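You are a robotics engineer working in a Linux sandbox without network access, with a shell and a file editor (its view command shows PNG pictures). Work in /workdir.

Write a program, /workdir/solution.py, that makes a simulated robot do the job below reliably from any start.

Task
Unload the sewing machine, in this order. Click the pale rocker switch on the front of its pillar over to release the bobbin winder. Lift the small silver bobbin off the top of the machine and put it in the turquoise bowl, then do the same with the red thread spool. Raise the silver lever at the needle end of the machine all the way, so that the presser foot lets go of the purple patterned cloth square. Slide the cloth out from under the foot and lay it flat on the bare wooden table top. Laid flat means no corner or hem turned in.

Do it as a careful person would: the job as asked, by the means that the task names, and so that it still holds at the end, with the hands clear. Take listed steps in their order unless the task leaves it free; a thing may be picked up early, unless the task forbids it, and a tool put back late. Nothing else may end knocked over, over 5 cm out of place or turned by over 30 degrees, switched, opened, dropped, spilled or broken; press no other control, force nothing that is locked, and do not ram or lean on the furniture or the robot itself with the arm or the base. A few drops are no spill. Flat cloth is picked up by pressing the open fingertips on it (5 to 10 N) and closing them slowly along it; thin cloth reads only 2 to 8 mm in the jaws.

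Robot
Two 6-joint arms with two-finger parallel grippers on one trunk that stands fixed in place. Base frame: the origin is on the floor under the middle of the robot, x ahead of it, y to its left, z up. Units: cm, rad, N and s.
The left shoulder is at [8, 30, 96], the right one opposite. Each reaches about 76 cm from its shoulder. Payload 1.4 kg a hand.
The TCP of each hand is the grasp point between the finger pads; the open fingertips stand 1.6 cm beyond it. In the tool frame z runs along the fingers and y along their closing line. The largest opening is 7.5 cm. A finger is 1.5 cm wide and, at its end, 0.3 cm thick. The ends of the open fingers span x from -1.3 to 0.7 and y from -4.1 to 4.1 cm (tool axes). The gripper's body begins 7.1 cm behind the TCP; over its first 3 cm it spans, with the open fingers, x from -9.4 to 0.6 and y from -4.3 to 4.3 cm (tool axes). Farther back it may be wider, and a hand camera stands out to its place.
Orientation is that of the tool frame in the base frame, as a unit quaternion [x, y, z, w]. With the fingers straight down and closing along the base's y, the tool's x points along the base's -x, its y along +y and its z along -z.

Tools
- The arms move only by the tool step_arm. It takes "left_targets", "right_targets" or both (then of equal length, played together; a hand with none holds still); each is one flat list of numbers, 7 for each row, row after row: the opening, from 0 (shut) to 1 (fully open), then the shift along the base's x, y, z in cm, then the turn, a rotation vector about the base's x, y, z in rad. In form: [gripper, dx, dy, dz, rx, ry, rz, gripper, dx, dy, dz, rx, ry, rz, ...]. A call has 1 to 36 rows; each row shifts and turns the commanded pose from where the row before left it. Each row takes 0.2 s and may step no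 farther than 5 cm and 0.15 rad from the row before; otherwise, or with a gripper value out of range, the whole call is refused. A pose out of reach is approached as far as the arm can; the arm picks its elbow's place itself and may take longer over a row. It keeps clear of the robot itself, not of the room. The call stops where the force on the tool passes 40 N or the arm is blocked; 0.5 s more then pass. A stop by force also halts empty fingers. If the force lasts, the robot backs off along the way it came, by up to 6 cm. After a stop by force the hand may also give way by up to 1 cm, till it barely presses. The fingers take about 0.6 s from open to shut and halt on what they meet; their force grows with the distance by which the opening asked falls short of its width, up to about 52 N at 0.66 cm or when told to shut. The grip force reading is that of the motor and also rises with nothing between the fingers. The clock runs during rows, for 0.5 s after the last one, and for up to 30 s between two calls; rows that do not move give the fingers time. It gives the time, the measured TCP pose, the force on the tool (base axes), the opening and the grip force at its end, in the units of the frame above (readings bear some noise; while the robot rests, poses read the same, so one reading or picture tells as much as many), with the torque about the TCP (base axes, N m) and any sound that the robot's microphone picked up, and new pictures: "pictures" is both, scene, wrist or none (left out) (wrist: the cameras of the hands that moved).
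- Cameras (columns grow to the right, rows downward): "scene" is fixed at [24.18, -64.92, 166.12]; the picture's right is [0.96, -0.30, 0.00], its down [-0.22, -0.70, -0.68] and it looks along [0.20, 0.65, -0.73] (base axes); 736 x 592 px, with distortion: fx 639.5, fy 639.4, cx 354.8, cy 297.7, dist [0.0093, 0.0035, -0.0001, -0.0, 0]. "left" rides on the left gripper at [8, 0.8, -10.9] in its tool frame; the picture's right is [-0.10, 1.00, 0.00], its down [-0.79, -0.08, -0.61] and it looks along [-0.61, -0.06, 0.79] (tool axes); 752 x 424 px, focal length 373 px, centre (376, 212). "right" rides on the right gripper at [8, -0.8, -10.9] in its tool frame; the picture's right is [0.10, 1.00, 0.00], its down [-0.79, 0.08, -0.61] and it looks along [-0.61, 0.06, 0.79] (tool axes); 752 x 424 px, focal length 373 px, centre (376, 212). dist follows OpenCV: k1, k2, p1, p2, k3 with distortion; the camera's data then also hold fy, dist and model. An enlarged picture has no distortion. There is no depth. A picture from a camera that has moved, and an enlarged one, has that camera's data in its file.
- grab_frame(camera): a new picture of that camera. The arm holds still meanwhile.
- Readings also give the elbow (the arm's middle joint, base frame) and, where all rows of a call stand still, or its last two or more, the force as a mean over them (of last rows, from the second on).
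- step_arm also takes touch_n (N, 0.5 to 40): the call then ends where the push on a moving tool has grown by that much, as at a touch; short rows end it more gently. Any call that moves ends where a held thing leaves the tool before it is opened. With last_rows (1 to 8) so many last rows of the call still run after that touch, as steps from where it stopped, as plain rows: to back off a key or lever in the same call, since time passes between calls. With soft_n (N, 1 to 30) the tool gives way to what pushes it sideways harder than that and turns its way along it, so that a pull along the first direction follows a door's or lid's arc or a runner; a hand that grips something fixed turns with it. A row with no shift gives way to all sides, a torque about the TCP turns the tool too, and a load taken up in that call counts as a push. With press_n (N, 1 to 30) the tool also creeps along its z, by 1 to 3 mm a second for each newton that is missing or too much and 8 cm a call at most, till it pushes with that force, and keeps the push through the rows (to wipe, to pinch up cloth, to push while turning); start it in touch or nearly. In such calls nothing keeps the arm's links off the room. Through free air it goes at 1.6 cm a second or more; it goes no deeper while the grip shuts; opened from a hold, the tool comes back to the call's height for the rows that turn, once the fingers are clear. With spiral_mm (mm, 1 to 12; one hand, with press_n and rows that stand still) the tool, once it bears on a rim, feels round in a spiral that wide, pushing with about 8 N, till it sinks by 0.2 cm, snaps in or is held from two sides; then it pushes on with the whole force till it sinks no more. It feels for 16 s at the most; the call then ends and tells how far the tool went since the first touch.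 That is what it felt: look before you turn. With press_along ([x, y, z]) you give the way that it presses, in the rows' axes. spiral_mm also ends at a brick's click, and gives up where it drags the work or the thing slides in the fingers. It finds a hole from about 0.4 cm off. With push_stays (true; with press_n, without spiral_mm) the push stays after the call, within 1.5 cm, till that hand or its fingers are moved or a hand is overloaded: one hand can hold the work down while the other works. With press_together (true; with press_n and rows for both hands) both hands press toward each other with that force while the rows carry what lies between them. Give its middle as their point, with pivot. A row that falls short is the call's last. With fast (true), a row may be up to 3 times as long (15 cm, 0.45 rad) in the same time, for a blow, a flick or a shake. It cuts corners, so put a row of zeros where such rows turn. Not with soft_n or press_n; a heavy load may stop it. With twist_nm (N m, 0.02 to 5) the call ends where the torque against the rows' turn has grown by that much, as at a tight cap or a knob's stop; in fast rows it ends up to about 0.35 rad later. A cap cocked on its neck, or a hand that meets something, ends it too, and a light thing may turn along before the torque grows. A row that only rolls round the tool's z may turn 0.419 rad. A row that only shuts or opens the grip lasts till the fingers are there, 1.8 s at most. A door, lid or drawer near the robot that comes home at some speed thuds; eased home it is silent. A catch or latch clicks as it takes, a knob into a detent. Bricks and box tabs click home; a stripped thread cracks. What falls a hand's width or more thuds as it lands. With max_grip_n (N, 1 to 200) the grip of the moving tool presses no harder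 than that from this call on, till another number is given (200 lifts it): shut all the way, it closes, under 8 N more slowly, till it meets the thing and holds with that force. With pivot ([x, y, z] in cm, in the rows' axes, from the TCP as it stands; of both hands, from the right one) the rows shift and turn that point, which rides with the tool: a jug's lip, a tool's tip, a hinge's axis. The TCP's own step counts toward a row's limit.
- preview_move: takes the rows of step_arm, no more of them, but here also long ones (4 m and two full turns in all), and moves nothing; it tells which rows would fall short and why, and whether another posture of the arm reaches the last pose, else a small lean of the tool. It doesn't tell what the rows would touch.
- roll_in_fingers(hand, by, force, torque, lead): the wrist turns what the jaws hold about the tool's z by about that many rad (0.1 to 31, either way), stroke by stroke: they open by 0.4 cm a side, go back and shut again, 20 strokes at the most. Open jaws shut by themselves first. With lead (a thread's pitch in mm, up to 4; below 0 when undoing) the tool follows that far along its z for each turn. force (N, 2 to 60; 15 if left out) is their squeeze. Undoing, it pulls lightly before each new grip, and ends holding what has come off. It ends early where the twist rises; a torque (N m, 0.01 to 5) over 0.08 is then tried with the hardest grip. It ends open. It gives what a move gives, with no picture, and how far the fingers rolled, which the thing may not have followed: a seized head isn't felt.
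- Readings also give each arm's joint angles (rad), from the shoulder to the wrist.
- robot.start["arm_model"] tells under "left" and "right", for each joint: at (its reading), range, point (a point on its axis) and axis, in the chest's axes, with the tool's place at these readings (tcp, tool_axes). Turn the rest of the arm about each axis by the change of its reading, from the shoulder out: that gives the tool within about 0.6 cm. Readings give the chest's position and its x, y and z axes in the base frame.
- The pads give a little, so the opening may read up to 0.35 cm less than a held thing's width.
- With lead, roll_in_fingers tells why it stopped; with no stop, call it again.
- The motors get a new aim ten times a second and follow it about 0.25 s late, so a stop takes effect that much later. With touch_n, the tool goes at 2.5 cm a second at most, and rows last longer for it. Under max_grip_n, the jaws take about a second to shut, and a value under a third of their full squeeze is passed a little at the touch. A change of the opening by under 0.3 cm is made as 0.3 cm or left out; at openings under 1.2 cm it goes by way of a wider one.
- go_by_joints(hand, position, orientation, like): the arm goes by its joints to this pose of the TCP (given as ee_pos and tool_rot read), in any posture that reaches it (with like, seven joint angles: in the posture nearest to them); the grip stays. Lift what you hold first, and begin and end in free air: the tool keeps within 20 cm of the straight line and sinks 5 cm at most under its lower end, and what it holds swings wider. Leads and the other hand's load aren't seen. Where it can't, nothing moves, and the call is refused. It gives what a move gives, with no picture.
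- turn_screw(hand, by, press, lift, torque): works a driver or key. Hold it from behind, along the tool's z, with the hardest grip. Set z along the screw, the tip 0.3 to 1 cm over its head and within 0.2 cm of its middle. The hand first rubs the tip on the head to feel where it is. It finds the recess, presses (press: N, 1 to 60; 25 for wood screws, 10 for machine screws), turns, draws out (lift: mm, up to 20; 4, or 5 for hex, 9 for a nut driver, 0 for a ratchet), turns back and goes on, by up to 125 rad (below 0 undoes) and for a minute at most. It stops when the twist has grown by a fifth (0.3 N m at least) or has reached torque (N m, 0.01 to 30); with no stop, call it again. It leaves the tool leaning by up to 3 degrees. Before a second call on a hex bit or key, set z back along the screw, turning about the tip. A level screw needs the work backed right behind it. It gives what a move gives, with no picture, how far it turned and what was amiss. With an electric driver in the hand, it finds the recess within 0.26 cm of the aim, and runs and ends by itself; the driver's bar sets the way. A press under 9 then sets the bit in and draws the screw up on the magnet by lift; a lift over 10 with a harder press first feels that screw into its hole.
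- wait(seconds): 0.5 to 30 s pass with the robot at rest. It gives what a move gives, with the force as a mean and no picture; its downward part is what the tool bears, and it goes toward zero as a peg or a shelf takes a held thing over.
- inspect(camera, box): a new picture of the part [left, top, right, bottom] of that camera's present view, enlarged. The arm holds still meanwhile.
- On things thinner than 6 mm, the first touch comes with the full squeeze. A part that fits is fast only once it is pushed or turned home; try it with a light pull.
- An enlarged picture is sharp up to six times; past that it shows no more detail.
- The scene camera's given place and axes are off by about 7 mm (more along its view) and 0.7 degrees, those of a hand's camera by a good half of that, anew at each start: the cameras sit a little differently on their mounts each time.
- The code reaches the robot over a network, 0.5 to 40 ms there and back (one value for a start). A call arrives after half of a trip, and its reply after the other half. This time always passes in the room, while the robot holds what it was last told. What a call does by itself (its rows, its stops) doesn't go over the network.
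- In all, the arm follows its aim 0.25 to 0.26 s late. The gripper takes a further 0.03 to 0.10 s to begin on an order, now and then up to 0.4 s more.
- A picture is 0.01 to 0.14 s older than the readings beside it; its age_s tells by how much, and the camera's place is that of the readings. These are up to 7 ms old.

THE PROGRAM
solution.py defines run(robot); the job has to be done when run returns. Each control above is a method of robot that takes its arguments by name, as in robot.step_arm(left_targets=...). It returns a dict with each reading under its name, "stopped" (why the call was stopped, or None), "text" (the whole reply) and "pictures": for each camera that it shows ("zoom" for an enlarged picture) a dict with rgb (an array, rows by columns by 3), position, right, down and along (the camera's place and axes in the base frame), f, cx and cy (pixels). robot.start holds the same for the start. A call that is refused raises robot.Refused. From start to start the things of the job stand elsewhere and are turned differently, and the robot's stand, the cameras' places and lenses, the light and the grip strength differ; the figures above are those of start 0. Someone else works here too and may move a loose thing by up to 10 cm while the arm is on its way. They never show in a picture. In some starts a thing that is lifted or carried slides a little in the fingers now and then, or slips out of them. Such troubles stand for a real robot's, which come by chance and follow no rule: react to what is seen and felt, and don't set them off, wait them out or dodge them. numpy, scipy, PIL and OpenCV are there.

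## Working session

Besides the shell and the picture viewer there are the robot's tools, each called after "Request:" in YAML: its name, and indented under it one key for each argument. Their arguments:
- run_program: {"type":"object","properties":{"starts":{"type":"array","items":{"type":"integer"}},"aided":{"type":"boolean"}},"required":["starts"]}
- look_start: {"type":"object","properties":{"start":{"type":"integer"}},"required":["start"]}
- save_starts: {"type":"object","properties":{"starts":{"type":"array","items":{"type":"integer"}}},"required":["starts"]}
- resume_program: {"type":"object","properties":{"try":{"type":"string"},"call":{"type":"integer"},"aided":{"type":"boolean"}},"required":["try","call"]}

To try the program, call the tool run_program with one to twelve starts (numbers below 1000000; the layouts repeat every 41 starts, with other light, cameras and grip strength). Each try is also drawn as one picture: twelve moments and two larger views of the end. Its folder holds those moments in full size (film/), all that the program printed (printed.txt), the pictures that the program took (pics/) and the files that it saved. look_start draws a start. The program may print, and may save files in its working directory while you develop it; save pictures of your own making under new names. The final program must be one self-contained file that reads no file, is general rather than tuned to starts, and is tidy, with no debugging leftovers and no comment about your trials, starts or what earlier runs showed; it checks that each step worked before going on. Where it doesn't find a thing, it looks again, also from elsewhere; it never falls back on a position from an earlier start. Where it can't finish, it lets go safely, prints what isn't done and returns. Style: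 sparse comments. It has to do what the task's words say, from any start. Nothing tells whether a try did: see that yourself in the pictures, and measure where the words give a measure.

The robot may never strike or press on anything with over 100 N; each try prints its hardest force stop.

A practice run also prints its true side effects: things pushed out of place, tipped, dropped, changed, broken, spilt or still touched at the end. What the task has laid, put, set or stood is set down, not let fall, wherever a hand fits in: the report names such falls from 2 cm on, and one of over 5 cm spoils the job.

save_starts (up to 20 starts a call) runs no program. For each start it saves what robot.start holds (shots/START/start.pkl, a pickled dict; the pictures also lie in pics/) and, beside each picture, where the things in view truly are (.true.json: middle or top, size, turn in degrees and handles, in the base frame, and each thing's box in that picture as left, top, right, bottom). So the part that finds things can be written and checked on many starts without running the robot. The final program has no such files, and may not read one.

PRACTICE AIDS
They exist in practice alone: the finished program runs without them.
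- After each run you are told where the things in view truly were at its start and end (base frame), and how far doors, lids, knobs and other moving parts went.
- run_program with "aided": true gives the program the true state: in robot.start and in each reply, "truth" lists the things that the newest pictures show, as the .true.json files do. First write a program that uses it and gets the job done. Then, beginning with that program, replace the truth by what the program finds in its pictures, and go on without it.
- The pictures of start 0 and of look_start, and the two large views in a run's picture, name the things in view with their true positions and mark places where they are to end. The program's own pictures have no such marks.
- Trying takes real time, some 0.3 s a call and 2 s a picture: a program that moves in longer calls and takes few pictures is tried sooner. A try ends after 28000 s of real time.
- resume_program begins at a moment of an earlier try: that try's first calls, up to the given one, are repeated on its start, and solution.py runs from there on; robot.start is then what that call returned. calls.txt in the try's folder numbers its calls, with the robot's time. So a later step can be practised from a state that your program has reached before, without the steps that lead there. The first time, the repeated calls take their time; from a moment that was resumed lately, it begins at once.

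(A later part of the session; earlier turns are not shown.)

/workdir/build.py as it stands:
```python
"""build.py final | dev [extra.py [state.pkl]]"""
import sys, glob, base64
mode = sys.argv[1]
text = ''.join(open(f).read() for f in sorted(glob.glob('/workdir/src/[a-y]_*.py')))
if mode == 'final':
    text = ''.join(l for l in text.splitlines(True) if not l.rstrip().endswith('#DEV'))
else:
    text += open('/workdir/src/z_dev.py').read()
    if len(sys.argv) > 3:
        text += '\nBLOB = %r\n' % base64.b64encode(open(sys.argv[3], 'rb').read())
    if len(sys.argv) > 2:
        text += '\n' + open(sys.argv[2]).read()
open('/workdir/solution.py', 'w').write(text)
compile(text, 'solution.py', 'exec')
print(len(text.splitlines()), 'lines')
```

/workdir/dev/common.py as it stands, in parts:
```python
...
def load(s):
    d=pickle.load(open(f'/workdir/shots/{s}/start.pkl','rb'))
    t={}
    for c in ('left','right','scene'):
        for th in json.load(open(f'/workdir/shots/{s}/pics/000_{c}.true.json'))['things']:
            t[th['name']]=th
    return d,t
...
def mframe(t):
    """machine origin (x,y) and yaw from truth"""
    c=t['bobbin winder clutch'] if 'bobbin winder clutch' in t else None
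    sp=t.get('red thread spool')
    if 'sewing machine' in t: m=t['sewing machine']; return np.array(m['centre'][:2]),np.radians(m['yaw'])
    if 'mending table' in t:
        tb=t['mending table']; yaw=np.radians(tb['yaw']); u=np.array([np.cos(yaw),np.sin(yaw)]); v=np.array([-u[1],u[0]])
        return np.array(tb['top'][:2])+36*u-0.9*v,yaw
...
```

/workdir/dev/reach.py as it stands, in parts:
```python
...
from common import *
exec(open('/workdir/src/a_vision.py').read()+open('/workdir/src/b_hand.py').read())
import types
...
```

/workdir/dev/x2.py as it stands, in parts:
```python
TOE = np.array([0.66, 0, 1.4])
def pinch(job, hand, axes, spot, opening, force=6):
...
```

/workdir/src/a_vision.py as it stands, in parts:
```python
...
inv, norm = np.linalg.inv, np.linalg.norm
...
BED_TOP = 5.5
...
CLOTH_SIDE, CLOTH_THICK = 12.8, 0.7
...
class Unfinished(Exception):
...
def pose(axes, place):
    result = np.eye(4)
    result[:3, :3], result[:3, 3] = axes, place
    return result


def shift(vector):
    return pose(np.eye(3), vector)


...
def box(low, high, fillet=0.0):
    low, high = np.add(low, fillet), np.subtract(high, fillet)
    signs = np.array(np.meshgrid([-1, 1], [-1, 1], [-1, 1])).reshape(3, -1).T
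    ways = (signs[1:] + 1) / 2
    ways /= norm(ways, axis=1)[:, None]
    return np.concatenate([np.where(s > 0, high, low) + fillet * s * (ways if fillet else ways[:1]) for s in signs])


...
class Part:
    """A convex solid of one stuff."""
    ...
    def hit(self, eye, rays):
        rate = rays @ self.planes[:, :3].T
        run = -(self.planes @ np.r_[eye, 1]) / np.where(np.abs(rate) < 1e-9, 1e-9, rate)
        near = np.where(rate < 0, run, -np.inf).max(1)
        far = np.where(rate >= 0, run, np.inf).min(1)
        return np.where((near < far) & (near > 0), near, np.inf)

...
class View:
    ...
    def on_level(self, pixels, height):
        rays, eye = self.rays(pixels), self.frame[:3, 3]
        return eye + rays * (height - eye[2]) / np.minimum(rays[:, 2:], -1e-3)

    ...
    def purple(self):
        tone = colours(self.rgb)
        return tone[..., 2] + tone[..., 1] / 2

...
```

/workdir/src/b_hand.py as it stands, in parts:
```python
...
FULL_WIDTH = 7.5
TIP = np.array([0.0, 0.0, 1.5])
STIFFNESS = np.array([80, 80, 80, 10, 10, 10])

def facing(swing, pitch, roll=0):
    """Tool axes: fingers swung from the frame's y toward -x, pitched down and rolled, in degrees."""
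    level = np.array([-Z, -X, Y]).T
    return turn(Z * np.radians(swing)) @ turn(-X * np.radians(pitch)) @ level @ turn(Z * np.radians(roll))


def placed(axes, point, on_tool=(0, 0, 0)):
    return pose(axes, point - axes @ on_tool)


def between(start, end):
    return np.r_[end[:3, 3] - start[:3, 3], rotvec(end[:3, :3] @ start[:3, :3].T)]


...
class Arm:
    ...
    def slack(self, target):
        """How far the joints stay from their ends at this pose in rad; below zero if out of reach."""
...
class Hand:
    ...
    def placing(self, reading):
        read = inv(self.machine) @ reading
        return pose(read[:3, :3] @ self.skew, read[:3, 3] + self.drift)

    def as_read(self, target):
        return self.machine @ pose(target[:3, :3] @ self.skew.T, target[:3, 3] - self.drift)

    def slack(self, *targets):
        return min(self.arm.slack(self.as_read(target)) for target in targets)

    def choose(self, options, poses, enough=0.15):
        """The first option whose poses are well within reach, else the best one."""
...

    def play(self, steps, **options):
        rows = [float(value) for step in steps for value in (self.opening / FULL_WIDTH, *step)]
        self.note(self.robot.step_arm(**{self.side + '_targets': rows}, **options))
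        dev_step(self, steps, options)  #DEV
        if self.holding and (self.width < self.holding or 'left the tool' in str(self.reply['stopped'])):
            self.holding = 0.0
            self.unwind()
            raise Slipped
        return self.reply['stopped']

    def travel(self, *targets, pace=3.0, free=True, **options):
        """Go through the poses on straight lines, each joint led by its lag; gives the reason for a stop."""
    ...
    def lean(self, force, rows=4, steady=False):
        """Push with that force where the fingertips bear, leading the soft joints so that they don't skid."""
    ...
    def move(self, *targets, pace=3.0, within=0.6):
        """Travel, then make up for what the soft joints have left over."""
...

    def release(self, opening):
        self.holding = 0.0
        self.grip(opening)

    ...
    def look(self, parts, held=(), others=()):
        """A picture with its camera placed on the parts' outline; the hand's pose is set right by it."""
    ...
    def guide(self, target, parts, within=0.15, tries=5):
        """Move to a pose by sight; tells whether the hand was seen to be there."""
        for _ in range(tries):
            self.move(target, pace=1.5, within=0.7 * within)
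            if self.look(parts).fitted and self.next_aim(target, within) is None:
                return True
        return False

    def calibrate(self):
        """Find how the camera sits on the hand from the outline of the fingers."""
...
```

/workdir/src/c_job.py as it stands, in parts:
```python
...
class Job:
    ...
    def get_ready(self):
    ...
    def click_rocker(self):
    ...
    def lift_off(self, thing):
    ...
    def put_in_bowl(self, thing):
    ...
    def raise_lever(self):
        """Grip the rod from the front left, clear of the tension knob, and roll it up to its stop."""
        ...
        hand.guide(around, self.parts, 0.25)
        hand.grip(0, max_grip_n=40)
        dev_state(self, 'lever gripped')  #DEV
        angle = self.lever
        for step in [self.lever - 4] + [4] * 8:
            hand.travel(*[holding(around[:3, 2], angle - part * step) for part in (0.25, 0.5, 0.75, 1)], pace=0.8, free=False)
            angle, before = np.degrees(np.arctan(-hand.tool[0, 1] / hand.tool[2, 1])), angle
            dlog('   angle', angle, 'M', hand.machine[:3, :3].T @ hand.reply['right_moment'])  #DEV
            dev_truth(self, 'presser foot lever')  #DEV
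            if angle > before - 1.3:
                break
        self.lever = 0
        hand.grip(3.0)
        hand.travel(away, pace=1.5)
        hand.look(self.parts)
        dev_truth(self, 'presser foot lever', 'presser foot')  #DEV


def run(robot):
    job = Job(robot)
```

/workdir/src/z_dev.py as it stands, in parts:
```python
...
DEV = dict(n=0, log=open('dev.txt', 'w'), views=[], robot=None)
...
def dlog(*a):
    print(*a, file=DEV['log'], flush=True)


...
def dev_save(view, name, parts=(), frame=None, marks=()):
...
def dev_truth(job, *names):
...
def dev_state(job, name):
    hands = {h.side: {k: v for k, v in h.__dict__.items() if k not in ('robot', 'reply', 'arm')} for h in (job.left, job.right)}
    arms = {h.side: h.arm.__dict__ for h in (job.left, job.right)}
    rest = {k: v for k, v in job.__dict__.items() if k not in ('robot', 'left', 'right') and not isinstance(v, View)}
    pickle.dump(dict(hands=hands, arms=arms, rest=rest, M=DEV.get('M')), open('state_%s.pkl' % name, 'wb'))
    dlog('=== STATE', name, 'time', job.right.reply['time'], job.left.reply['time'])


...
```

```bash
cd /workdir && cat > dev/x4.py <<'E'
def run(robot):
    job = Job(robot)
    hand = job.left
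    first = True
    for y in (22, 15, 8):
      for z in (78.5, 83):
        for head, pitch in ((-90, 90), (-90, 70), (-90, 55), (-60, 70), (-45, 80), (0, 90), (90, 90)):
            t = pose(facing(head, pitch), [44, y, z])
            way = between(hand.reading, t)
            rows = [0.5] + list(map(float, way)) + [0.5, -1, 0, 0, 0, 0, 0] * 30
            r = robot.preview_move(left_targets=rows)
            if first:
                dlog(r)
                first = False
            dlog(y, z, head, pitch, r['text'][:260].replace('\n', ' | '))
E
python3 build.py dev dev/x4.py; python3 - <<'E'
import sys; sys.path.insert(0,'/workdir/dev')
from common import *
import numpy as np
for s in range(41):
    d,t=load(s); o,yaw=mframe(t)
    T={x['name']:x for x in t} if isinstance(t,list) else t
    if s==0: print(type(t), list(T)[:20])
    c=T.get('unsewn pot holder'); i=T.get('iron')
    R=np.array([[np.cos(yaw),-np.sin(yaw)],[np.sin(yaw),np.cos(yaw)]])
    f=lambda p:((np.array(p)[...,:2]-o)@R).round(1).tolist()
    print(s, f(c['own_corners']) if c and 'own_corners' in c else None, (f(i['centre']), round(i['yaw']-np.degrees(yaw)), i['size']) if i else None)
E
```

```text
972 lines
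<class 'dict'> ['bobbin winder clutch', 'bobbin', 'turquoise bowl', 'red thread spool', 'presser foot lever', 'unsewn pot holder', 'mending table', 'iron heat dial', 'iron', 'presser foot', 'thread tension knob', 'iron cord', 'blue thread spool', 'stitch length knob', 'sewing machine', 'iron plug']
0 [[-19.1, -8.1], [-6.4, -8.3], [-5.5, 4.4], [-18.2, 4.7]] ([-44.1, 13.9], 0, [28.0, 11.5, 15.1])
1 [[-19.1, -8.1], [-6.3, -8.3], [-5.4, 4.5], [-18.3, 4.7]] ([-44.0, 14.0], 0, [28.0, 11.5, 15.1])
2 [[-19.1, -8.1], [-6.4, -8.3], [-5.5, 4.4], [-18.2, 4.7]] ([-44.1, 13.9], 0, [28.0, 11.5, 15.1])
3 [[-19.1, -8.1], [-6.4, -8.3], [-5.5, 4.4], [-18.2, 4.7]] ([-44.1, 13.9], 0, [28.0, 11.5, 15.1])
4 [[-19.1, -8.1], [-6.3, -8.3], [-5.5, 4.4], [-18.2, 4.7]] ([-44.0, 14.0], 0, [28.0, 11.5, 15.1])
5 [[-19.1, -8.1], [-6.4, -8.3], [-5.5, 4.4], [-18.2, 4.7]] ([-44.1, 13.9], 0, [28.0, 11.5, 15.1])
6 [[-19.2, -8.0], [-6.4, -8.3], [-5.6, 4.5], [-18.3, 4.7]] ([-44.1, 13.9], 0, [28.0, 11.5, 15.1])
7 [[-19.1, -8.1], [-6.4, -8.3], [-5.5, 4.4], [-18.2, 4.7]] ([-44.1, 13.9], 0, [28.0, 11.5, 15.1])
8 [[-19.2, -8.0], [-6.3, -8.3], [-5.6, 4.5], [-18.3, 4.7]] ([-44.0, 14.0], 0, [28.0, 11.5, 15.1])
9 [[-19.2, -8.2], [-6.4, -8.4], [-5.5, 4.4], [-18.4, 4.6]] ([-44.1, 13.9], 0, [28.0, 11.5, 15.1])
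10 [[-19.2, -8.0], [-6.4, -8.3], [-5.6, 4.5], [-18.3, 4.7]] ([-44.1, 13.9], 0, [28.0, 11.5, 15.1])
11 [[-19.1, -8.1], [-6.3, -8.3], [-5.5, 4.4], [-18.2, 4.7]] ([-44.0, 14.0], 0, [28.0, 11.5, 15.1])
12 [[-19.1, -8.1], [-6.4, -8.3], [-5.5, 4.4], [-18.2, 4.7]] ([-44.1, 13.9], 0, [28.0, 11.5, 15.1])
13 [[-19.2, -8.2], [-6.4, -8.4], [-5.5, 4.4], [-18.4, 4.6]] ([-44.1, 13.9], 0, [28.0, 11.5, 15.1])
14 [[-19.1, -8.1], [-6.4, -8.3], [-5.5, 4.4], [-18.2, 4.7]] ([-44.1, 13.9], 0, [28.0, 11.5, 15.1])
15 [[-19.1, -8.1], [-6.3, -8.3], [-5.4, 4.5], [-18.3, 4.7]] ([-44.0, 14.0], 0, [28.0, 11.5, 15.1])
16 [[-19.1, -8.1], [-6.3, -8.3], [-5.4, 4.5], [-18.3, 4.7]] ([-44.0, 14.0], 0, [28.0, 11.5, 15.1])
17 [[-19.1, -8.1], [-6.4, -8.3], [-5.5, 4.4], [-18.2, 4.7]] ([-44.1, 13.9], 0, [28.0, 11.5, 15.1])
18 [[-19.1, -8.1], [-6.3, -8.3], [-5.5, 4.4], [-18.2, 4.7]] ([-44.0, 14.0], 0, [28.0, 11.5, 15.1])
19 [[-19.1, -8.1], [-6.3, -8.3], [-5.5, 4.4], [-18.2, 4.7]] ([-44.0, 14.0], 0, [28.0, 11.5, 15.1])
20 [[-19.1, -8.1], [-6.4, -8.3], [-5.5, 4.4], [-18.2, 4.7]] ([-44.1, 13.9], 0, [28.0, 11.5, 15.1])
21 [[-19.1, -8.1], [-6.3, -8.3], [-5.5, 4.4], [-18.2, 4.7]] ([-44.0, 14.0], 0, [28.0, 11.5, 15.1])
22 [[-19.1, -8.1], [-6.3, -8.3], [-5.5, 4.4], [-18.2, 4.7]] ([-44.0, 14.0], 0, [28.0, 11.5, 15.1])
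23 [[-19.1, -8.0], [-6.3, -8.3], [-5.5, 4.4], [-18.3, 4.7]] ([-44.0, 14.0], 0, [28.0, 11.5, 15.1])
24 [[-19.1, -8.1], [-6.3, -8.3], [-5.5, 4.4], [-18.2, 4.7]] ([-44.0, 14.0], 0, [28.0, 11.5, 15.1])
25 [[-19.1, -8.1], [-6.4, -8.3], [-5.5, 4.4], [-18.2, 4.7]] ([-44.1, 13.9], 0, [28.0, 11.5, 15.1])
26 [[-19.2, -8.2], [-6.4, -8.4], [-5.5, 4.4], [-18.4, 4.6]] ([-44.1, 13.9], 0, [28.0, 11.5, 15.1])
27 [[-19.1, -8.1], [-6.4, -8.3], [-5.5, 4.4], [-18.3, 4.7]] ([-44.1, 13.9], 0, [28.0, 11.5, 15.1])
28 [[-19.2, -8.0], [-6.4, -8.3], [-5.6, 4.5], [-18.3, 4.7]] ([-44.1, 13.9], 0, [28.0, 11.5, 15.1])
29 [[-19.1, -8.1], [-6.3, -8.3], [-5.5, 4.4], [-18.2, 4.7]] ([-44.0, 14.0], 0, [28.0, 11.5, 15.1])
30 [[-19.1, -8.1], [-6.3, -8.4], [-5.5, 4.3], [-18.3, 4.6]] None
31 [[-19.1, -8.1], [-6.3, -8.3], [-5.5, 4.4], [-18.2, 4.7]] ([-44.0, 14.0], 0, [28.0, 11.5, 15.1])
32 [[-19.1, -8.1], [-6.3, -8.3], [-5.5, 4.4], [-18.2, 4.7]] ([-44.0, 14.0], 0, [28.0, 11.5, 15.1])
33 [[-19.1, -8.1], [-6.4, -8.3], [-5.5, 4.4], [-18.3, 4.7]] ([-44.1, 13.9], 0, [28.0, 11.5, 15.1])
34 [[-19.1, -8.1], [-6.3, -8.3], [-5.4, 4.5], [-18.3, 4.7]] ([-44.0, 14.0], 0, [28.0, 11.5, 15.1])
35 [[-19.1, -8.1], [-6.4, -8.3], [-5.5, 4.4], [-18.2, 4.7]] ([-44.1, 13.9], 0, [28.0, 11.5, 15.1])
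36 [[-19.1, -8.1], [-6.4, -8.3], [-5.5, 4.4], [-18.2, 4.7]] ([-44.1, 13.9], 0, [28.0, 11.5, 15.1])
37 [[-19.1, -8.1], [-6.3, -8.3], [-5.5, 4.4], [-18.2, 4.7]] ([-44.0, 14.0], 0, [28.0, 11.5, 15.1])
38 [[-19.1, -8.1], [-6.4, -8.3], [-5.5, 4.4], [-18.2, 4.7]] ([-44.1, 13.9], 0, [28.0, 11.5, 15.1])
39 [[-19.1, -8.1], [-6.4, -8.3], [-5.5, 4.4], [-18.2, 4.7]] ([-44.1, 13.9], 0, [28.0, 11.5, 15.1])
40 [[-19.2, -8.2], [-6.4, -8.4], [-5.5, 4.4], [-18.3, 4.6]] ([-44.1, 13.9], 0, [28.0, 11.5, 15.1])
```

Request:
run_program:
  starts: [0]

```text
start 0: the program ran to its end; ended at 0 s after 42 calls; force stops 0; side effects: none; picture: runs/027_start0/film.png
truly, at the start (base frame, cm): bobbin winder clutch middle [69.9, -15.0, 95.0], turned to 16.0 degrees (shut 0.0, open 16.0); bobbin middle [73.9, -13.1, 101.2], turned -135.0 degrees; turquoise bowl middle [60.3, -26.8, 78.5], turned -53.0 degrees; red thread spool middle [68.6, -7.8, 102.4], turned -135.0 degrees; presser foot lever middle [53.4, 9.1, 90.3], turned to 50.0 degrees (shut 0.0, open 50.0); unsewn pot holder middle [55.2, 3.2, 81.8], its own corners [[45.9, 3.6, 81.9], [54.7, -5.6, 81.8], [64.3, 2.8, 81.8], [55.5, 12.0, 81.8]], 100% lying open; mending table top [40.3, 21.9, 76.0], turned -45.0 degrees; iron heat dial middle [44.9, 35.7, 83.9], turned to 0.0 degrees (shut 0.0, open 270.0); iron middle [43.8, 36.8, 83.6], turned -45.0 degrees; presser foot middle [56.3, 5.4, 83.7], slid to 1.2 (shut 0.0, open 1.2); thread tension knob middle [52.8, 2.6, 94.5], turned to 0.0 degrees (shut 0.0, open 240.0); iron cord middle [32.4, 59.9, 80.9]; blue thread spool middle [70.7, -35.4, 78.2], turned -135.0 degrees; stitch length knob middle [69.4, -15.4, 89.0], turned to 0.0 degrees (shut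 0.0, open 180.0); sewing machine middle [65.1, -4.2, 88.7], turned -45.0 degrees; iron plug middle [34.5, 67.0, 99.0], turned -45.0 degrees
truly, at the end (base frame, cm): bobbin winder clutch middle [69.9, -15.0, 95.0], turned to 16.0 degrees (shut 0.0, open 16.0); bobbin middle [73.9, -13.1, 101.2], turned -135.0 degrees; turquoise bowl middle [60.3, -26.8, 78.5], turned -53.0 degrees; red thread spool middle [68.6, -7.8, 102.4], turned -135.0 degrees; presser foot lever middle [53.4, 9.1, 90.3], turned to 50.0 degrees (shut 0.0, open 50.0); unsewn pot holder middle [55.2, 3.2, 81.8], its own corners [[45.9, 3.6, 81.9], [54.7, -5.6, 81.8], [64.3, 2.8, 81.8], [55.5, 12.0, 81.8]], 100% lying open; mending table top [40.3, 21.9, 76.0], turned -45.0 degrees; iron heat dial middle [44.9, 35.7, 83.9], turned to 0.0 degrees (shut 0.0, open 270.0); iron middle [43.8, 36.8, 83.6], turned -45.0 degrees; presser foot middle [56.3, 5.4, 83.7], slid to 1.2 (shut 0.0, open 1.2); thread tension knob middle [52.8, 2.6, 94.5], turned to 0.0 degrees (shut 0.0, open 240.0); iron cord middle [32.4, 59.9, 80.9]; blue thread spool middle [70.7, -35.4, 78.2], turned -135.0 degrees; stitch length knob middle [69.4, -15.4, 89.0], turned to 0.0 degrees (shut 0.0, open 180.0); sewing machine middle [65.1, -4.2, 88.7], turned -45.0 degrees; iron plug middle [34.5, 67.0, 99.0], turned -45.0 degrees
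truly, parts that move: bobbin winder clutch turns from 0 (shut) to 16 (open) degrees: 16 at the start, 16 to 16 on the way, 16 at the end; presser foot lever turns from 0 (shut) to 50 (open) degrees: 50 at the start, 50 to 50 on the way, 50 at the end; iron heat dial turns from 0 (shut) to 270 (open) degrees: 0 at the start, 0 to 0 on the way, 0 at the end; presser foot slides from 0 (shut) to 12 (open) mm: 12 at the start, 12 to 12 on the way, 12 at the end; thread tension knob turns from 0 (shut) to 240 (open) degrees: 0 at the start, 0 to 0 on the way, 0 at the end; stitch length knob turns from 0 (shut) to 180 (open) degrees: 0 at the start, 0 to 0 on the way, 0 at the end
```

```bash
cd /workdir && cut -c1-330 runs/027_start0/dev.txt | sed 's/short by.*//' 
```

```text
{'stopped': None, 'text': "left hand would fall short: row 28, 29, 30, 31 (row 28: the arm would meet the robot's body; 
22 78.5 -90 90 left hand would fall short: row 28, 29, 30, 31 (row 28: the arm would meet the robot's body; 
22 78.5 -90 70 left hand would fall short: row 17, 18, 19, 20, 21, 22, 23, 24, 25, 26, 27, 28, 29, 30, 31 (row 17: the arm would meet the robot's body; 
22 78.5 -90 55 left hand would fall short: row 14, 15, 16, 17, 18, 19, 20, 21, 22, 23, 24, 25, 26, 27, 28, 29, 30, 31 (row 14: the arm would meet the robot's body; 
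22 78.5 -60 70 left hand would fall short: row 18, 19, 20, 21, 22, 23, 24, 25, 26, 27, 28, 29, 30, 31 (row 18: the arm would meet the robot's body; 
22 78.5 -45 80 left hand would fall short: row 24, 25, 26, 27, 28, 29, 30, 31 (row 24: the arm would meet the robot's body; 
22 78.5 0 90 left hand would fall short: row 23, 24, 25, 26, 27, 28, 29, 30, 31 (row 23: the arm would meet the robot's body; 
22 78.5 90 90 left hand would fall short: row 1, 2, 3, 4, 5, 6, 7, 8, 9, 10, 11, 12, 13, 14, 15, 16, 17, 18, 19, 20, 21, 22, 23, 24, 25, 26, 27, 28, 29, 30, 31 (row 1: joint 6 at its end (1 is at the shoulder); 
22 83 -90 90 left hand would fall short: row 28, 29, 30, 31 (row 28: the arm would meet the robot's body; 
22 83 -90 70 left hand would fall short: row 26, 27, 28, 29, 30, 31 (row 26: the arm would meet the robot's body; 
22 83 -90 55 left hand would fall short: row 20, 21, 22, 23, 24, 25, 26, 27, 28, 29, 30, 31 (row 20: the arm would meet the robot's body; 
22 83 -60 70 left hand would fall short: row 25, 26, 27, 28, 29, 30, 31 (row 25: the arm would meet the robot's body; 
22 83 -45 80 left hand would fall short: row 25, 26, 27, 28, 29, 30, 31 (row 25: the arm would meet the robot's body; 
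22 83 0 90 left hand would fall short: row 24, 25, 26, 27, 28, 29, 30, 31 (row 24: the arm would meet the robot's body; 
22 83 90 90 left hand would fall short: row 1, 2, 3, 4, 5, 6, 7, 8, 9, 10, 11, 12, 13, 14, 15, 16, 17, 18, 19, 20, 21, 22, 23, 24, 25, 26, 27, 28, 29, 30, 31 (row 1: joint 6 at its end (1 is at the shoulder); 
15 78.5 -90 90 left hand would fall short: row 29, 30, 31 (row 29: the arm would meet the robot's body; 
15 78.5 -90 70 left hand would fall short: row 17, 18, 19, 20, 21, 22, 23, 24, 25, 26, 27, 28, 29, 30, 31 (row 17: the arm would meet the robot's body; 
15 78.5 -90 55 left hand would fall short: row 14, 15, 16, 17, 18, 19, 20, 21, 22, 23, 24, 25, 26, 27, 28, 29, 30, 31 (row 14: the arm would meet the robot's body; 
15 78.5 -60 70 left hand would fall short: row 18, 19, 20, 21, 22, 23, 24, 25, 26, 27, 28, 29, 30, 31 (row 18: the arm would meet the robot's body; 
15 78.5 -45 80 left hand would fall short: row 24, 25, 26, 27, 28, 29, 30, 31 (row 24: the arm would meet the robot's body; 
15 78.5 0 90 left hand would fall short: row 20, 21, 22, 23, 24, 25, 26, 27, 28, 29, 30, 31 (row 20: joint 6 at its end (1 is at the shoulder); 
15 78.5 90 90 left hand would fall short: row 1, 2, 3, 4, 5, 6, 7, 8, 9, 10, 11, 12, 13, 14, 15, 16, 17, 18, 19, 20, 21, 22, 23, 24, 25, 26, 27, 28, 29, 30, 31 (row 1: joint 6 at its end (1 is at the shoulder); 
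15 83 -90 90 left hand would fall short: row 29, 30, 31 (row 29: the arm would meet the robot's body; 
15 83 -90 70 left hand would fall short: row 28, 29, 30, 31 (row 28: the arm would meet the robot's body; 
15 83 -90 55 left hand would fall short: row 27, 28, 29, 30, 31 (row 27: the arm would meet the robot's body; 
15 83 -60 70 left hand would fall short: row 25, 26, 27, 28, 29, 30, 31 (row 25: the arm would meet the robot's body; 
15 83 -45 80 left hand would fall short: row 25, 26, 27, 28, 29, 30, 31 (row 25: the arm would meet the robot's body; 
15 83 0 90 left hand would fall short: row 20, 21, 22, 23, 24, 25, 26, 27, 28, 29, 30, 31 (row 20: joint 6 at its end (1 is at the shoulder); 
15 83 90 90 left hand would fall short: row 1, 2, 3, 4, 5, 6, 7, 8, 9, 10, 11, 12, 13, 14, 15, 16, 17, 18, 19, 20, 21, 22, 23, 24, 25, 26, 27, 28, 29, 30, 31 (row 1: joint 6 at its end (1 is at the shoulder); 
8 78.5 -90 90 left hand would fall short: row 29, 30, 31 (row 29: the arm would meet the robot's body; 
8 78.5 -90 70 left hand would fall short: row 17, 18, 19, 20, 21, 22, 23, 24, 25, 26, 27, 28, 29, 30, 31 (row 17: the arm would meet the robot's body; 
8 78.5 -90 55 left hand would fall short: row 14, 15, 16, 17, 18, 19, 20, 21, 22, 23, 24, 25, 26, 27, 28, 29, 30, 31 (row 14: the arm would meet the robot's body; 
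8 78.5 -60 70 left hand would fall short: row 18, 19, 20, 21, 22, 23, 24, 25, 26, 27, 28, 29, 30, 31 (row 18: the arm would meet the robot's body; 
8 78.5 -45 80 left hand would fall short: row 24, 25, 26, 27, 28, 29, 30, 31 (row 24: the arm would meet the robot's body; 
8 78.5 0 90 left hand would fall short: row 7, 8, 9, 10, 11, 12, 13, 14, 15, 16, 17, 18, 19, 20, 21, 22, 23, 24, 25, 26, 27, 28, 29, 30, 31 (row 7: joint 6 at its end (1 is at the shoulder); 
8 78.5 90 90 left hand would fall short: row 1, 2, 3, 4, 5, 6, 7, 8, 9, 10, 11, 12, 13, 14, 15, 16, 17, 18, 19, 20, 21, 22, 23, 24, 25, 26, 27, 28, 29, 30, 31 (row 1: joint 6 at its end (1 is at the shoulder); 
8 83 -90 90 left hand would fall short: row 29, 30, 31 (row 29: the arm would meet the robot's body; 
8 83 -90 70 left hand would fall short: row 28, 29, 30, 31 (row 28: the arm would meet the robot's body; 
8 83 -90 55 left hand would fall short: row 27, 28, 29, 30, 31 (row 27: the arm would meet the robot's body; 
8 83 -60 70 left hand would fall short: row 25, 26, 27, 28, 29, 30, 31 (row 25: the arm would meet the robot's body; 
8 83 -45 80 left hand would fall short: row 25, 26, 27, 28, 29, 30, 31 (row 25: the arm would meet the robot's body; 
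8 83 0 90 left hand would fall short: row 7, 8, 9, 10, 11, 12, 13, 14, 15, 16, 17, 18, 19, 20, 21, 22, 23, 24, 25, 26, 27, 28, 29, 30, 31 (row 7: joint 6 at its end (1 is at the shoulder); 
8 83 90 90 left hand would fall short: row 1, 2, 3, 4, 5, 6, 7, 8, 9, 10, 11, 12, 13, 14, 15, 16, 17, 18, 19, 20, 21, 22, 25, 26, 27, 28, 29, 30, 31 (row 1: joint 6 at its end (1 is at the shoulder); 
```

```bash
cd /workdir && python3 - <<'E'
import re
p='src/b_hand.py'; s=open(p).read()
s=s.replace("""TIP = np.array([0.0, 0.0, 1.5])
""","""TIP, TOE = np.array([0.0, 0.0, 1.5]), np.array([0.66, 0.0, 1.4])
TRUNK_FRONT, TRUNK_TOP = 18.7, 87.0
""")
s=s.replace("""        return min(self.arm.slack(self.as_read(target)) for target in targets)
""","""        \"\"\"The least room at these poses, from the joints' ends and of the camera from the trunk.\"\"\"
        poses = [self.as_read(target) for target in targets]
        x, _, z = np.array([(target @ self.mount)[:3, 3] for target in poses]).T
        return min(*map(self.arm.slack, poses), *np.maximum(x - TRUNK_FRONT, z - TRUNK_TOP) / 10)
""")
s=s.replace("""    def release(self, opening):""","""    def pinch(self, force):
        \"\"\"Press the open fingertips on cloth and close them slowly along it.\"\"\"
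        self.lean(-Z * force)
        self.play([np.zeros(6)] * 14, np.r_[np.linspace(self.opening, 0, 12), 0, 0], max_grip_n=200)
        self.opening = 0
        self.lean(np.zeros(3))
        return self.width

    def release(self, opening):""")
s=s.replace("""    def play(self, steps, **options):
        rows = [float(value) for step in steps for value in (self.opening / FULL_WIDTH, *step)]
""","""    def play(self, steps, openings=None, **options):
        openings = np.full(len(steps), self.opening) if openings is None else openings
        rows = np.c_[openings / FULL_WIDTH, steps].ravel().tolist()
""")
open(p,'w').write(s)

p='src/a_vision.py'; s=open(p).read()
s+='''

def find_cloth(view):
    """Points spread over what is seen of the cloth, on the machine or on the table, or None."""
    blobs = view.blobs(view.purple() > 0.35, 9, 200)
    slope = Part('plain', np.r_[box([-23, -12.5, 0], [23, 12.5, 0.6]), box([-21, -10.5, 0], [21, 10.5, 5.0]),
                                box([-18.9, -8.9, 0], [18.9, 8.9, BED_TOP + CLOTH_THICK])])
    found, eye = [], view.frame[:3, 3]
    for pixels in blobs:
        pixels = pixels[::max(1, len(pixels) // 6000)]
        rays = view.on_level(pixels, CLOTH_THICK) - eye
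        points = eye + rays * np.minimum(slope.hit(eye, rays), 1)[:, None]
        if norm(np.median(points, 0) - [-28, -4, 0]) < 25 and (not found or norm(points.mean(0) - found[0].mean(0)) < 10):
            found.append(points)
    return np.concatenate(found) if found else None
'''
open(p,'w').write(s)

p='src/c_job.py'; s=open(p).read()
s=s.replace('''def run(robot):
    job = Job(robot)
''','''    def park(self, hand):
        rest = pose(facing(-80, 70), [27, 34, 106]) if hand is self.left else pose(facing(-130, 70), [26, -50, 104])
        tool = hand.tool
        hand.move(pose(facing(-25, 35), [tool[0, 3], tool[1, 3] - 8, 24]), hand.placing(rest), within=1.5)

    def lay_cloth(self):
        """Pinch the front left corner and draw the cloth down onto the table behind it."""
        hand = self.left
        hand.calibrate()
        hand.opening = 4.0
        hand.move(pose(facing(-45, 50), [-26, -14, 22]), within=1.5)
        view = hand.look(self.parts)
        cloth = find_cloth(view)
        corner = cloth[np.argsort(cloth[:, :2] @ [1, 1])[:5]].mean(0)
        dlog('  corner', corner, 'middle', cloth.mean(0))  #DEV
        dev_save(view, 'cloth', marks=cloth[::40])  #DEV
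        spot = np.r_[corner[:2] + [2.9, 2.5], BED_TOP + CLOTH_THICK]
        axes = facing(-45, 36)

        def path(swing, pitch):
            stages = ((0.1, [-23, -6.5, 6.5]), (0.5, [-27.5, -6.5, 2.5]), (0.85, [-32, -6.5, 0.9]), (1, [-37.5, -6.5, 0.9]))
            return [placed(facing(-45 + part * (swing + 45), 36 + part * (pitch - 36)), place, TOE) for part, place in stages]
        angles = hand.choose([(-45, 65), (-45, 75), (-30, 75), (-30, 85), (-15, 85)], path)
        dlog('  end', angles, hand.slack(*path(*angles)))  #DEV
        hand.move(placed(axes, spot + Z * 3 - axes[:, 2] * 2, TOE))
        hand.look(self.parts)
        hand.guide(placed(axes, spot + Z, TOE), self.parts, 0.3)
        hand.travel(placed(axes, spot, TOE), free=False)
        hand.pinch(6)
        dev_state(self, 'pinched')  #DEV
        dev_truth(self, 'unsewn pot holder')  #DEV
        if hand.width < 0.1:
            raise Unfinished('the cloth could not be pinched')
        for target in path(*angles):
            hand.travel(target, pace=1.0)
        dev_truth(self, 'unsewn pot holder')  #DEV
        hand.release(4.5)
        hand.move(shift(Z * 5) @ hand.tool, pose(facing(-30, 85), [-33, -6, 18]), within=1.5)
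        view = hand.look(self.parts)
        dev_truth(self, 'unsewn pot holder')  #DEV


def run(robot):
    job = Job(robot)
''')
s=s.replace('''        dev_truth(self, 'presser foot lever', 'presser foot')  #DEV


''','''        dev_truth(self, 'presser foot lever', 'presser foot')  #DEV

''')
s=s.replace("""                dev_truth(self, 'presser foot lever')  #DEV
""","")
s=s.replace("""            dev_truth(self, 'presser foot lever')  #DEV
            if angle > before - 1.3:""","""            if angle > before - (2.5 if angle < -1.5 else 1.3):""")
open(p,'w').write(s)
E
cat > dev/x1.py <<'E'
def run(robot):
    job = Job(robot)
    try:
        job.get_ready()
        dev_truth(job, 'bobbin winder clutch', 'turquoise bowl')
        dev_state(job, 'ready')
        job.click_rocker()
        dev_truth(job, 'bobbin winder clutch', 'turquoise bowl')
        dev_state(job, 'rocker')
        for thing in (Bobbin, Spool):
            job.lift_off(thing)
            job.put_in_bowl(thing)
            dev_state(job, thing.name)
        job.raise_lever()
        job.park(job.right)
        dev_state(job, 'lever')
        job.lay_cloth()
    except (Unfinished, Slipped) as e:
        print('FAILED', repr(e))
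        dlog('FAILED', repr(e))
        dev_truth(job, 'bobbin', 'red thread spool', 'turquoise bowl')
E
python3 build.py dev dev/x1.py
```

```text
1046 lines
```

Request:
run_program:
  starts: [0,4,23]
  aided: true

```text
start 0: the program ran to its end; ended at 141 s after 115 calls; force stops 0; side effects: none; picture: runs/028_start0/film.png
truly, at the start (base frame, cm): bobbin winder clutch middle [69.9, -15.0, 95.0], turned to 16.0 degrees (shut 0.0, open 16.0); bobbin middle [73.9, -13.1, 101.2], turned -135.0 degrees; turquoise bowl middle [60.3, -26.8, 78.5], turned -53.0 degrees; red thread spool middle [68.6, -7.8, 102.4], turned -135.0 degrees; presser foot lever middle [53.4, 9.1, 90.3], turned to 50.0 degrees (shut 0.0, open 50.0); unsewn pot holder middle [55.2, 3.2, 81.8], its own corners [[45.9, 3.6, 81.9], [54.7, -5.6, 81.8], [64.3, 2.8, 81.8], [55.5, 12.0, 81.8]], 100% lying open; mending table top [40.3, 21.9, 76.0], turned -45.0 degrees; iron heat dial middle [44.9, 35.7, 83.9], turned to 0.0 degrees (shut 0.0, open 270.0); iron middle [43.8, 36.8, 83.6], turned -45.0 degrees; presser foot middle [56.3, 5.4, 83.7], slid to 1.2 (shut 0.0, open 1.2); thread tension knob middle [52.8, 2.6, 94.5], turned to 0.0 degrees (shut 0.0, open 240.0); iron cord middle [32.4, 59.9, 80.9]; blue thread spool middle [70.7, -35.4, 78.2], turned -135.0 degrees; stitch length knob middle [69.4, -15.4, 89.0], turned to 0.0 degrees (shut 0.0, open 180.0); sewing machine middle [65.1, -4.2, 88.7], turned -45.0 degrees; iron plug middle [34.5, 67.0, 99.0], turned -45.0 degrees
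truly, at the end (base frame, cm): bobbin winder clutch middle [69.9, -15.0, 95.1], turned to 0.0 degrees (shut 0.0, open 16.0); turquoise bowl middle [60.7, -27.0, 78.5], turned -57.0 degrees; red thread spool middle [61.0, -28.0, 78.9], turned -83.0 degrees; presser foot lever middle [52.8, 9.7, 92.0], turned to 0.0 degrees (shut 0.0, open 50.0); unsewn pot holder middle [39.0, 16.7, 76.4], its own corners [[30.1, 19.2, 77.1], [36.3, 8.7, 76.3], [47.8, 14.1, 76.3], [41.0, 24.8, 76.3]], 100% lying open; mending table top [40.3, 21.9, 76.0], turned -45.0 degrees; thread tension knob middle [52.8, 2.6, 94.5], turned to 0.0 degrees (shut 0.0, open 240.0); presser foot middle [56.3, 5.4, 84.9], slid to 0.0 (shut 0.0, open 1.2); iron heat dial middle [44.9, 35.7, 83.9], turned to 0.0 degrees (shut 0.0, open 270.0); iron middle [43.8, 36.8, 83.6], turned -45.0 degrees; sewing machine middle [65.1, -4.2, 88.7], turned -45.0 degrees; stitch length knob middle [69.4, -15.4, 89.0], turned to 0.0 degrees (shut 0.0, open 180.0)
truly, parts that move: bobbin winder clutch turns from 0 (shut) to 16 (open) degrees: 16 at the start, -0 to 16 on the way, 0 at the end; presser foot lever turns from 0 (shut) to 50 (open) degrees: 50 at the start, -0 to 50 on the way, 0 at the end; iron heat dial turns from 0 (shut) to 270 (open) degrees: 0 at the start, 0 to 0 on the way, 0 at the end; presser foot slides from 0 (shut) to 12 (open) mm: 12 at the start, 0 to 12 on the way, 0 at the end; thread tension knob turns from 0 (shut) to 240 (open) degrees: 0 at the start, 0 to 0 on the way, 0 at the end; stitch length knob turns from 0 (shut) to 180 (open) degrees: 0 at the start, 0 to 0 on the way, 0 at the end; sewing machine flywheel turns from 0 (shut) to 360 (open) degrees: -0 at the start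, -0 to -0 on the way, -0 at the end; sewing machine crank turns from 0 (shut) to 360 (open) degrees: -0 at the start, -0 to -0 on the way, -0 at the end

start 4: the program ran to its end; ended at 142 s after 112 calls; force stops 0; side effects: quilt is still touched; picture: runs/028_start4/film.png
truly, at the start (base frame, cm): bobbin winder clutch middle [62.8, -15.0, 95.0], turned to 16.0 degrees (shut 0.0, open 16.0); bobbin middle [66.8, -13.1, 101.2], turned -135.0 degrees; turquoise bowl middle [49.3, -24.8, 78.5], turned -119.0 degrees; red thread spool middle [61.5, -7.8, 102.4], turned -135.0 degrees; unsewn pot holder middle [48.2, 3.2, 81.8], its own corners [[38.8, 3.6, 81.9], [47.7, -5.6, 81.8], [57.2, 2.8, 81.8], [48.4, 12.0, 81.8]], 100% lying open; mending table top [33.2, 21.9, 76.0], turned -45.0 degrees; iron heat dial middle [37.8, 35.7, 83.9], turned to 0.0 degrees (shut 0.0, open 270.0); iron middle [36.8, 36.8, 83.6], turned -45.0 degrees; blue thread spool middle [63.6, -35.4, 78.2], turned -135.0 degrees; stitch length knob middle [62.4, -15.4, 89.0], turned to 0.0 degrees (shut 0.0, open 180.0); iron cord middle [25.3, 59.9, 80.9]; presser foot middle [49.2, 5.4, 83.7], slid to 1.2 (shut 0.0, open 1.2); thread tension knob middle [45.7, 2.6, 94.5], turned to 0.0 degrees (shut 0.0, open 240.0); sewing machine middle [58.0, -4.2, 88.7], turned -45.0 degrees; sewing machine flywheel middle [70.4, -16.6, 96.5], turned to -0.0 degrees (shut 0.0, open 360.0); thread drawer middle [62.5, -23.8, 62.8], slid to 0.0 (shut 0.0, open 32.8)
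truly, at the end (base frame, cm): bobbin winder clutch middle [62.8, -15.0, 95.1], turned to 0.0 degrees (shut 0.0, open 16.0); bobbin middle [51.4, -24.1, 77.4], turned -81.0 degrees; turquoise bowl middle [49.5, -24.6, 78.5], turned -117.0 degrees; red thread spool middle [49.4, -24.1, 78.9], turned -152.0 degrees; unsewn pot holder middle [48.0, 3.6, 81.8], its own corners [[38.8, 4.1, 82.5], [47.0, -4.9, 81.8], [57.0, 2.9, 81.8], [48.2, 12.1, 81.8]], 100% lying open; mending table top [33.2, 21.9, 76.0], turned -45.0 degrees; presser foot middle [49.2, 5.4, 84.9], slid to 0.0 (shut 0.0, open 1.2); thread tension knob middle [45.7, 2.6, 94.5], turned to 0.0 degrees (shut 0.0, open 240.0); sewing machine middle [58.0, -4.2, 88.7], turned -45.0 degrees; stitch length knob middle [62.4, -15.4, 89.0], turned to 0.0 degrees (shut 0.0, open 180.0); iron heat dial middle [37.8, 35.7, 83.9], turned to 0.0 degrees (shut 0.0, open 270.0); iron middle [36.8, 36.8, 83.6], turned -45.0 degrees; sewing machine flywheel middle [70.4, -16.6, 96.5], turned to -0.0 degrees (shut 0.0, open 360.0); thread drawer middle [62.5, -23.8, 62.8], slid to 0.0 (shut 0.0, open 32.8); sewing machine crank middle [74.9, -21.2, 91.2], turned to -0.0 degrees (shut 0.0, open 360.0); blue thread spool middle [63.6, -35.4, 78.2], turned -135.0 degrees
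truly, parts that move: bobbin winder clutch turns from 0 (shut) to 16 (open) degrees: 16 at the start, -0 to 16 on the way, 0 at the end; iron heat dial turns from 0 (shut) to 270 (open) degrees: 0 at the start, 0 to 0 on the way, 0 at the end; stitch length knob turns from 0 (shut) to 180 (open) degrees: 0 at the start, 0 to 0 on the way, 0 at the end; presser foot slides from 0 (shut) to 12 (open) mm: 12 at the start, 0 to 12 on the way, 0 at the end; thread tension knob turns from 0 (shut) to 240 (open) degrees: 0 at the start, 0 to 0 on the way, 0 at the end; sewing machine flywheel turns from 0 (shut) to 360 (open) degrees: -0 at the start, -0 to -0 on the way, -0 at the end; thread drawer slides from 0 (shut) to 328 (open) mm: 0 at the start, 0 to 0 on the way, 0 at the end; sewing machine crank turns from 0 (shut) to 360 (open) degrees: -0 at the start, -0 to -0 on the way, -0 at the end
FAILED Unfinished('the cloth could not be pinched')

start 23: the program ran to its end; ended at 151 s after 116 calls; force stops 0; side effects: none; picture: runs/028_start23/film.png
truly, at the start (base frame, cm): bobbin winder clutch middle [58.8, -30.0, 95.0], turned to 16.0 degrees (shut 0.0, open 16.0); bobbin middle [63.0, -31.5, 101.2], turned -180.0 degrees; turquoise bowl middle [44.0, -27.6, 78.5], turned -78.0 degrees; red thread spool middle [63.0, -24.0, 102.4], turned -180.0 degrees; presser foot lever middle [64.2, -1.3, 90.3], turned to 50.0 degrees (shut 0.0, open 50.0); unsewn pot holder middle [61.4, -6.8, 81.8], its own corners [[55.0, 0.1, 81.9], [54.7, -12.7, 81.8], [67.4, -13.5, 81.8], [67.7, -0.7, 81.8]], 100% lying open; stitch length knob middle [58.2, -30.0, 89.0], turned to 0.0 degrees (shut 0.0, open 180.0); blue thread spool middle [45.0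, -45.0, 78.2], turned -180.0 degrees; sewing machine flywheel middle [63.0, -36.5, 96.5], turned to -0.0 degrees (shut 0.0, open 360.0); sewing machine middle [63.0, -19.0, 88.7], turned -90.0 degrees; thread drawer middle [52.4, -36.0, 62.8], slid to 0.0 (shut 0.0, open 32.8); thread tension knob middle [59.2, -5.5, 94.5], turned to 0.0 degrees (shut 0.0, open 240.0); presser foot middle [63.6, -6.0, 83.7], slid to 1.2 (shut 0.0, open 1.2); creased tea towel middle [55.0, 62.7, 77.5], its own corners [[42.0, 80.8, 77.5], [42.0, 47.2, 77.5], [66.2, 45.5, 77.5], [66.3, 79.1, 77.5]], 100% lying open; table ironing board middle [55.0, 63.0, 76.7], turned -90.0 degrees; iron middle [77.0, 25.0, 83.6], turned -90.0 degrees
truly, at the end (base frame, cm): bobbin winder clutch middle [58.8, -30.0, 95.1], turned to 0.0 degrees (shut 0.0, open 16.0); bobbin middle [45.8, -27.6, 77.4], turned -86.0 degrees; turquoise bowl middle [44.2, -27.6, 78.5], turned -79.0 degrees; red thread spool middle [43.2, -27.9, 78.6], turned -167.0 degrees; presser foot lever middle [64.2, -0.5, 92.0], turned to 0.2 degrees (shut 0.0, open 50.0); unsewn pot holder middle [59.8, 13.1, 76.9], its own corners [[53.4, 20.1, 76.9], [54.7, 8.7, 77.1], [66.8, 9.0, 76.4], [65.4, 16.3, 76.4]], 79% lying open; mending table top [64.0, 17.0, 76.0], turned -90.0 degrees; thread tension knob middle [59.2, -5.5, 94.5], turned to 0.7 degrees (shut 0.0, open 240.0); presser foot middle [63.7, -6.0, 84.9], slid to 0.0 (shut 0.0, open 1.2); iron heat dial middle [77.0, 23.5, 83.9], turned to 0.0 degrees (shut 0.0, open 270.0); iron middle [77.0, 25.0, 83.6], turned -90.0 degrees; blue thread spool middle [45.0, -45.0, 78.2], turned -180.0 degrees; sewing machine middle [63.0, -19.0, 88.7], turned -90.0 degrees; sewing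 machine crank middle [63.0, -43.0, 91.2], turned to 0.0 degrees (shut 0.0, open 360.0); sewing machine flywheel middle [63.0, -36.5, 96.5], turned to 0.0 degrees (shut 0.0, open 360.0); stitch length knob middle [58.2, -30.0, 89.0], turned to 0.0 degrees (shut 0.0, open 180.0)
truly, parts that move: bobbin winder clutch turns from 0 (shut) to 16 (open) degrees: 16 at the start, -0 to 16 on the way, 0 at the end; presser foot lever turns from 0 (shut) to 50 (open) degrees: 50 at the start, -0 to 50 on the way, 0.2 at the end; stitch length knob turns from 0 (shut) to 180 (open) degrees: 0 at the start, 0 to 0 on the way, 0 at the end; sewing machine flywheel turns from 0 (shut) to 360 (open) degrees: -0 at the start, -0 to -0 on the way, 0 at the end; thread drawer slides from 0 (shut) to 328 (open) mm: 0 at the start, 0 to 0 on the way, 0 at the end; thread tension knob turns from 0 (shut) to 240 (open) degrees: 0 at the start, 0 to 0.7 on the way, 0.7 at the end; presser foot slides from 0 (shut) to 12 (open) mm: 12 at the start, -0 to 12 on the way, 0 at the end; button drawer slides from 0 (shut) to 328 (open) mm: 0 at the start, 0 to 0 on the way, 0 at the end
```

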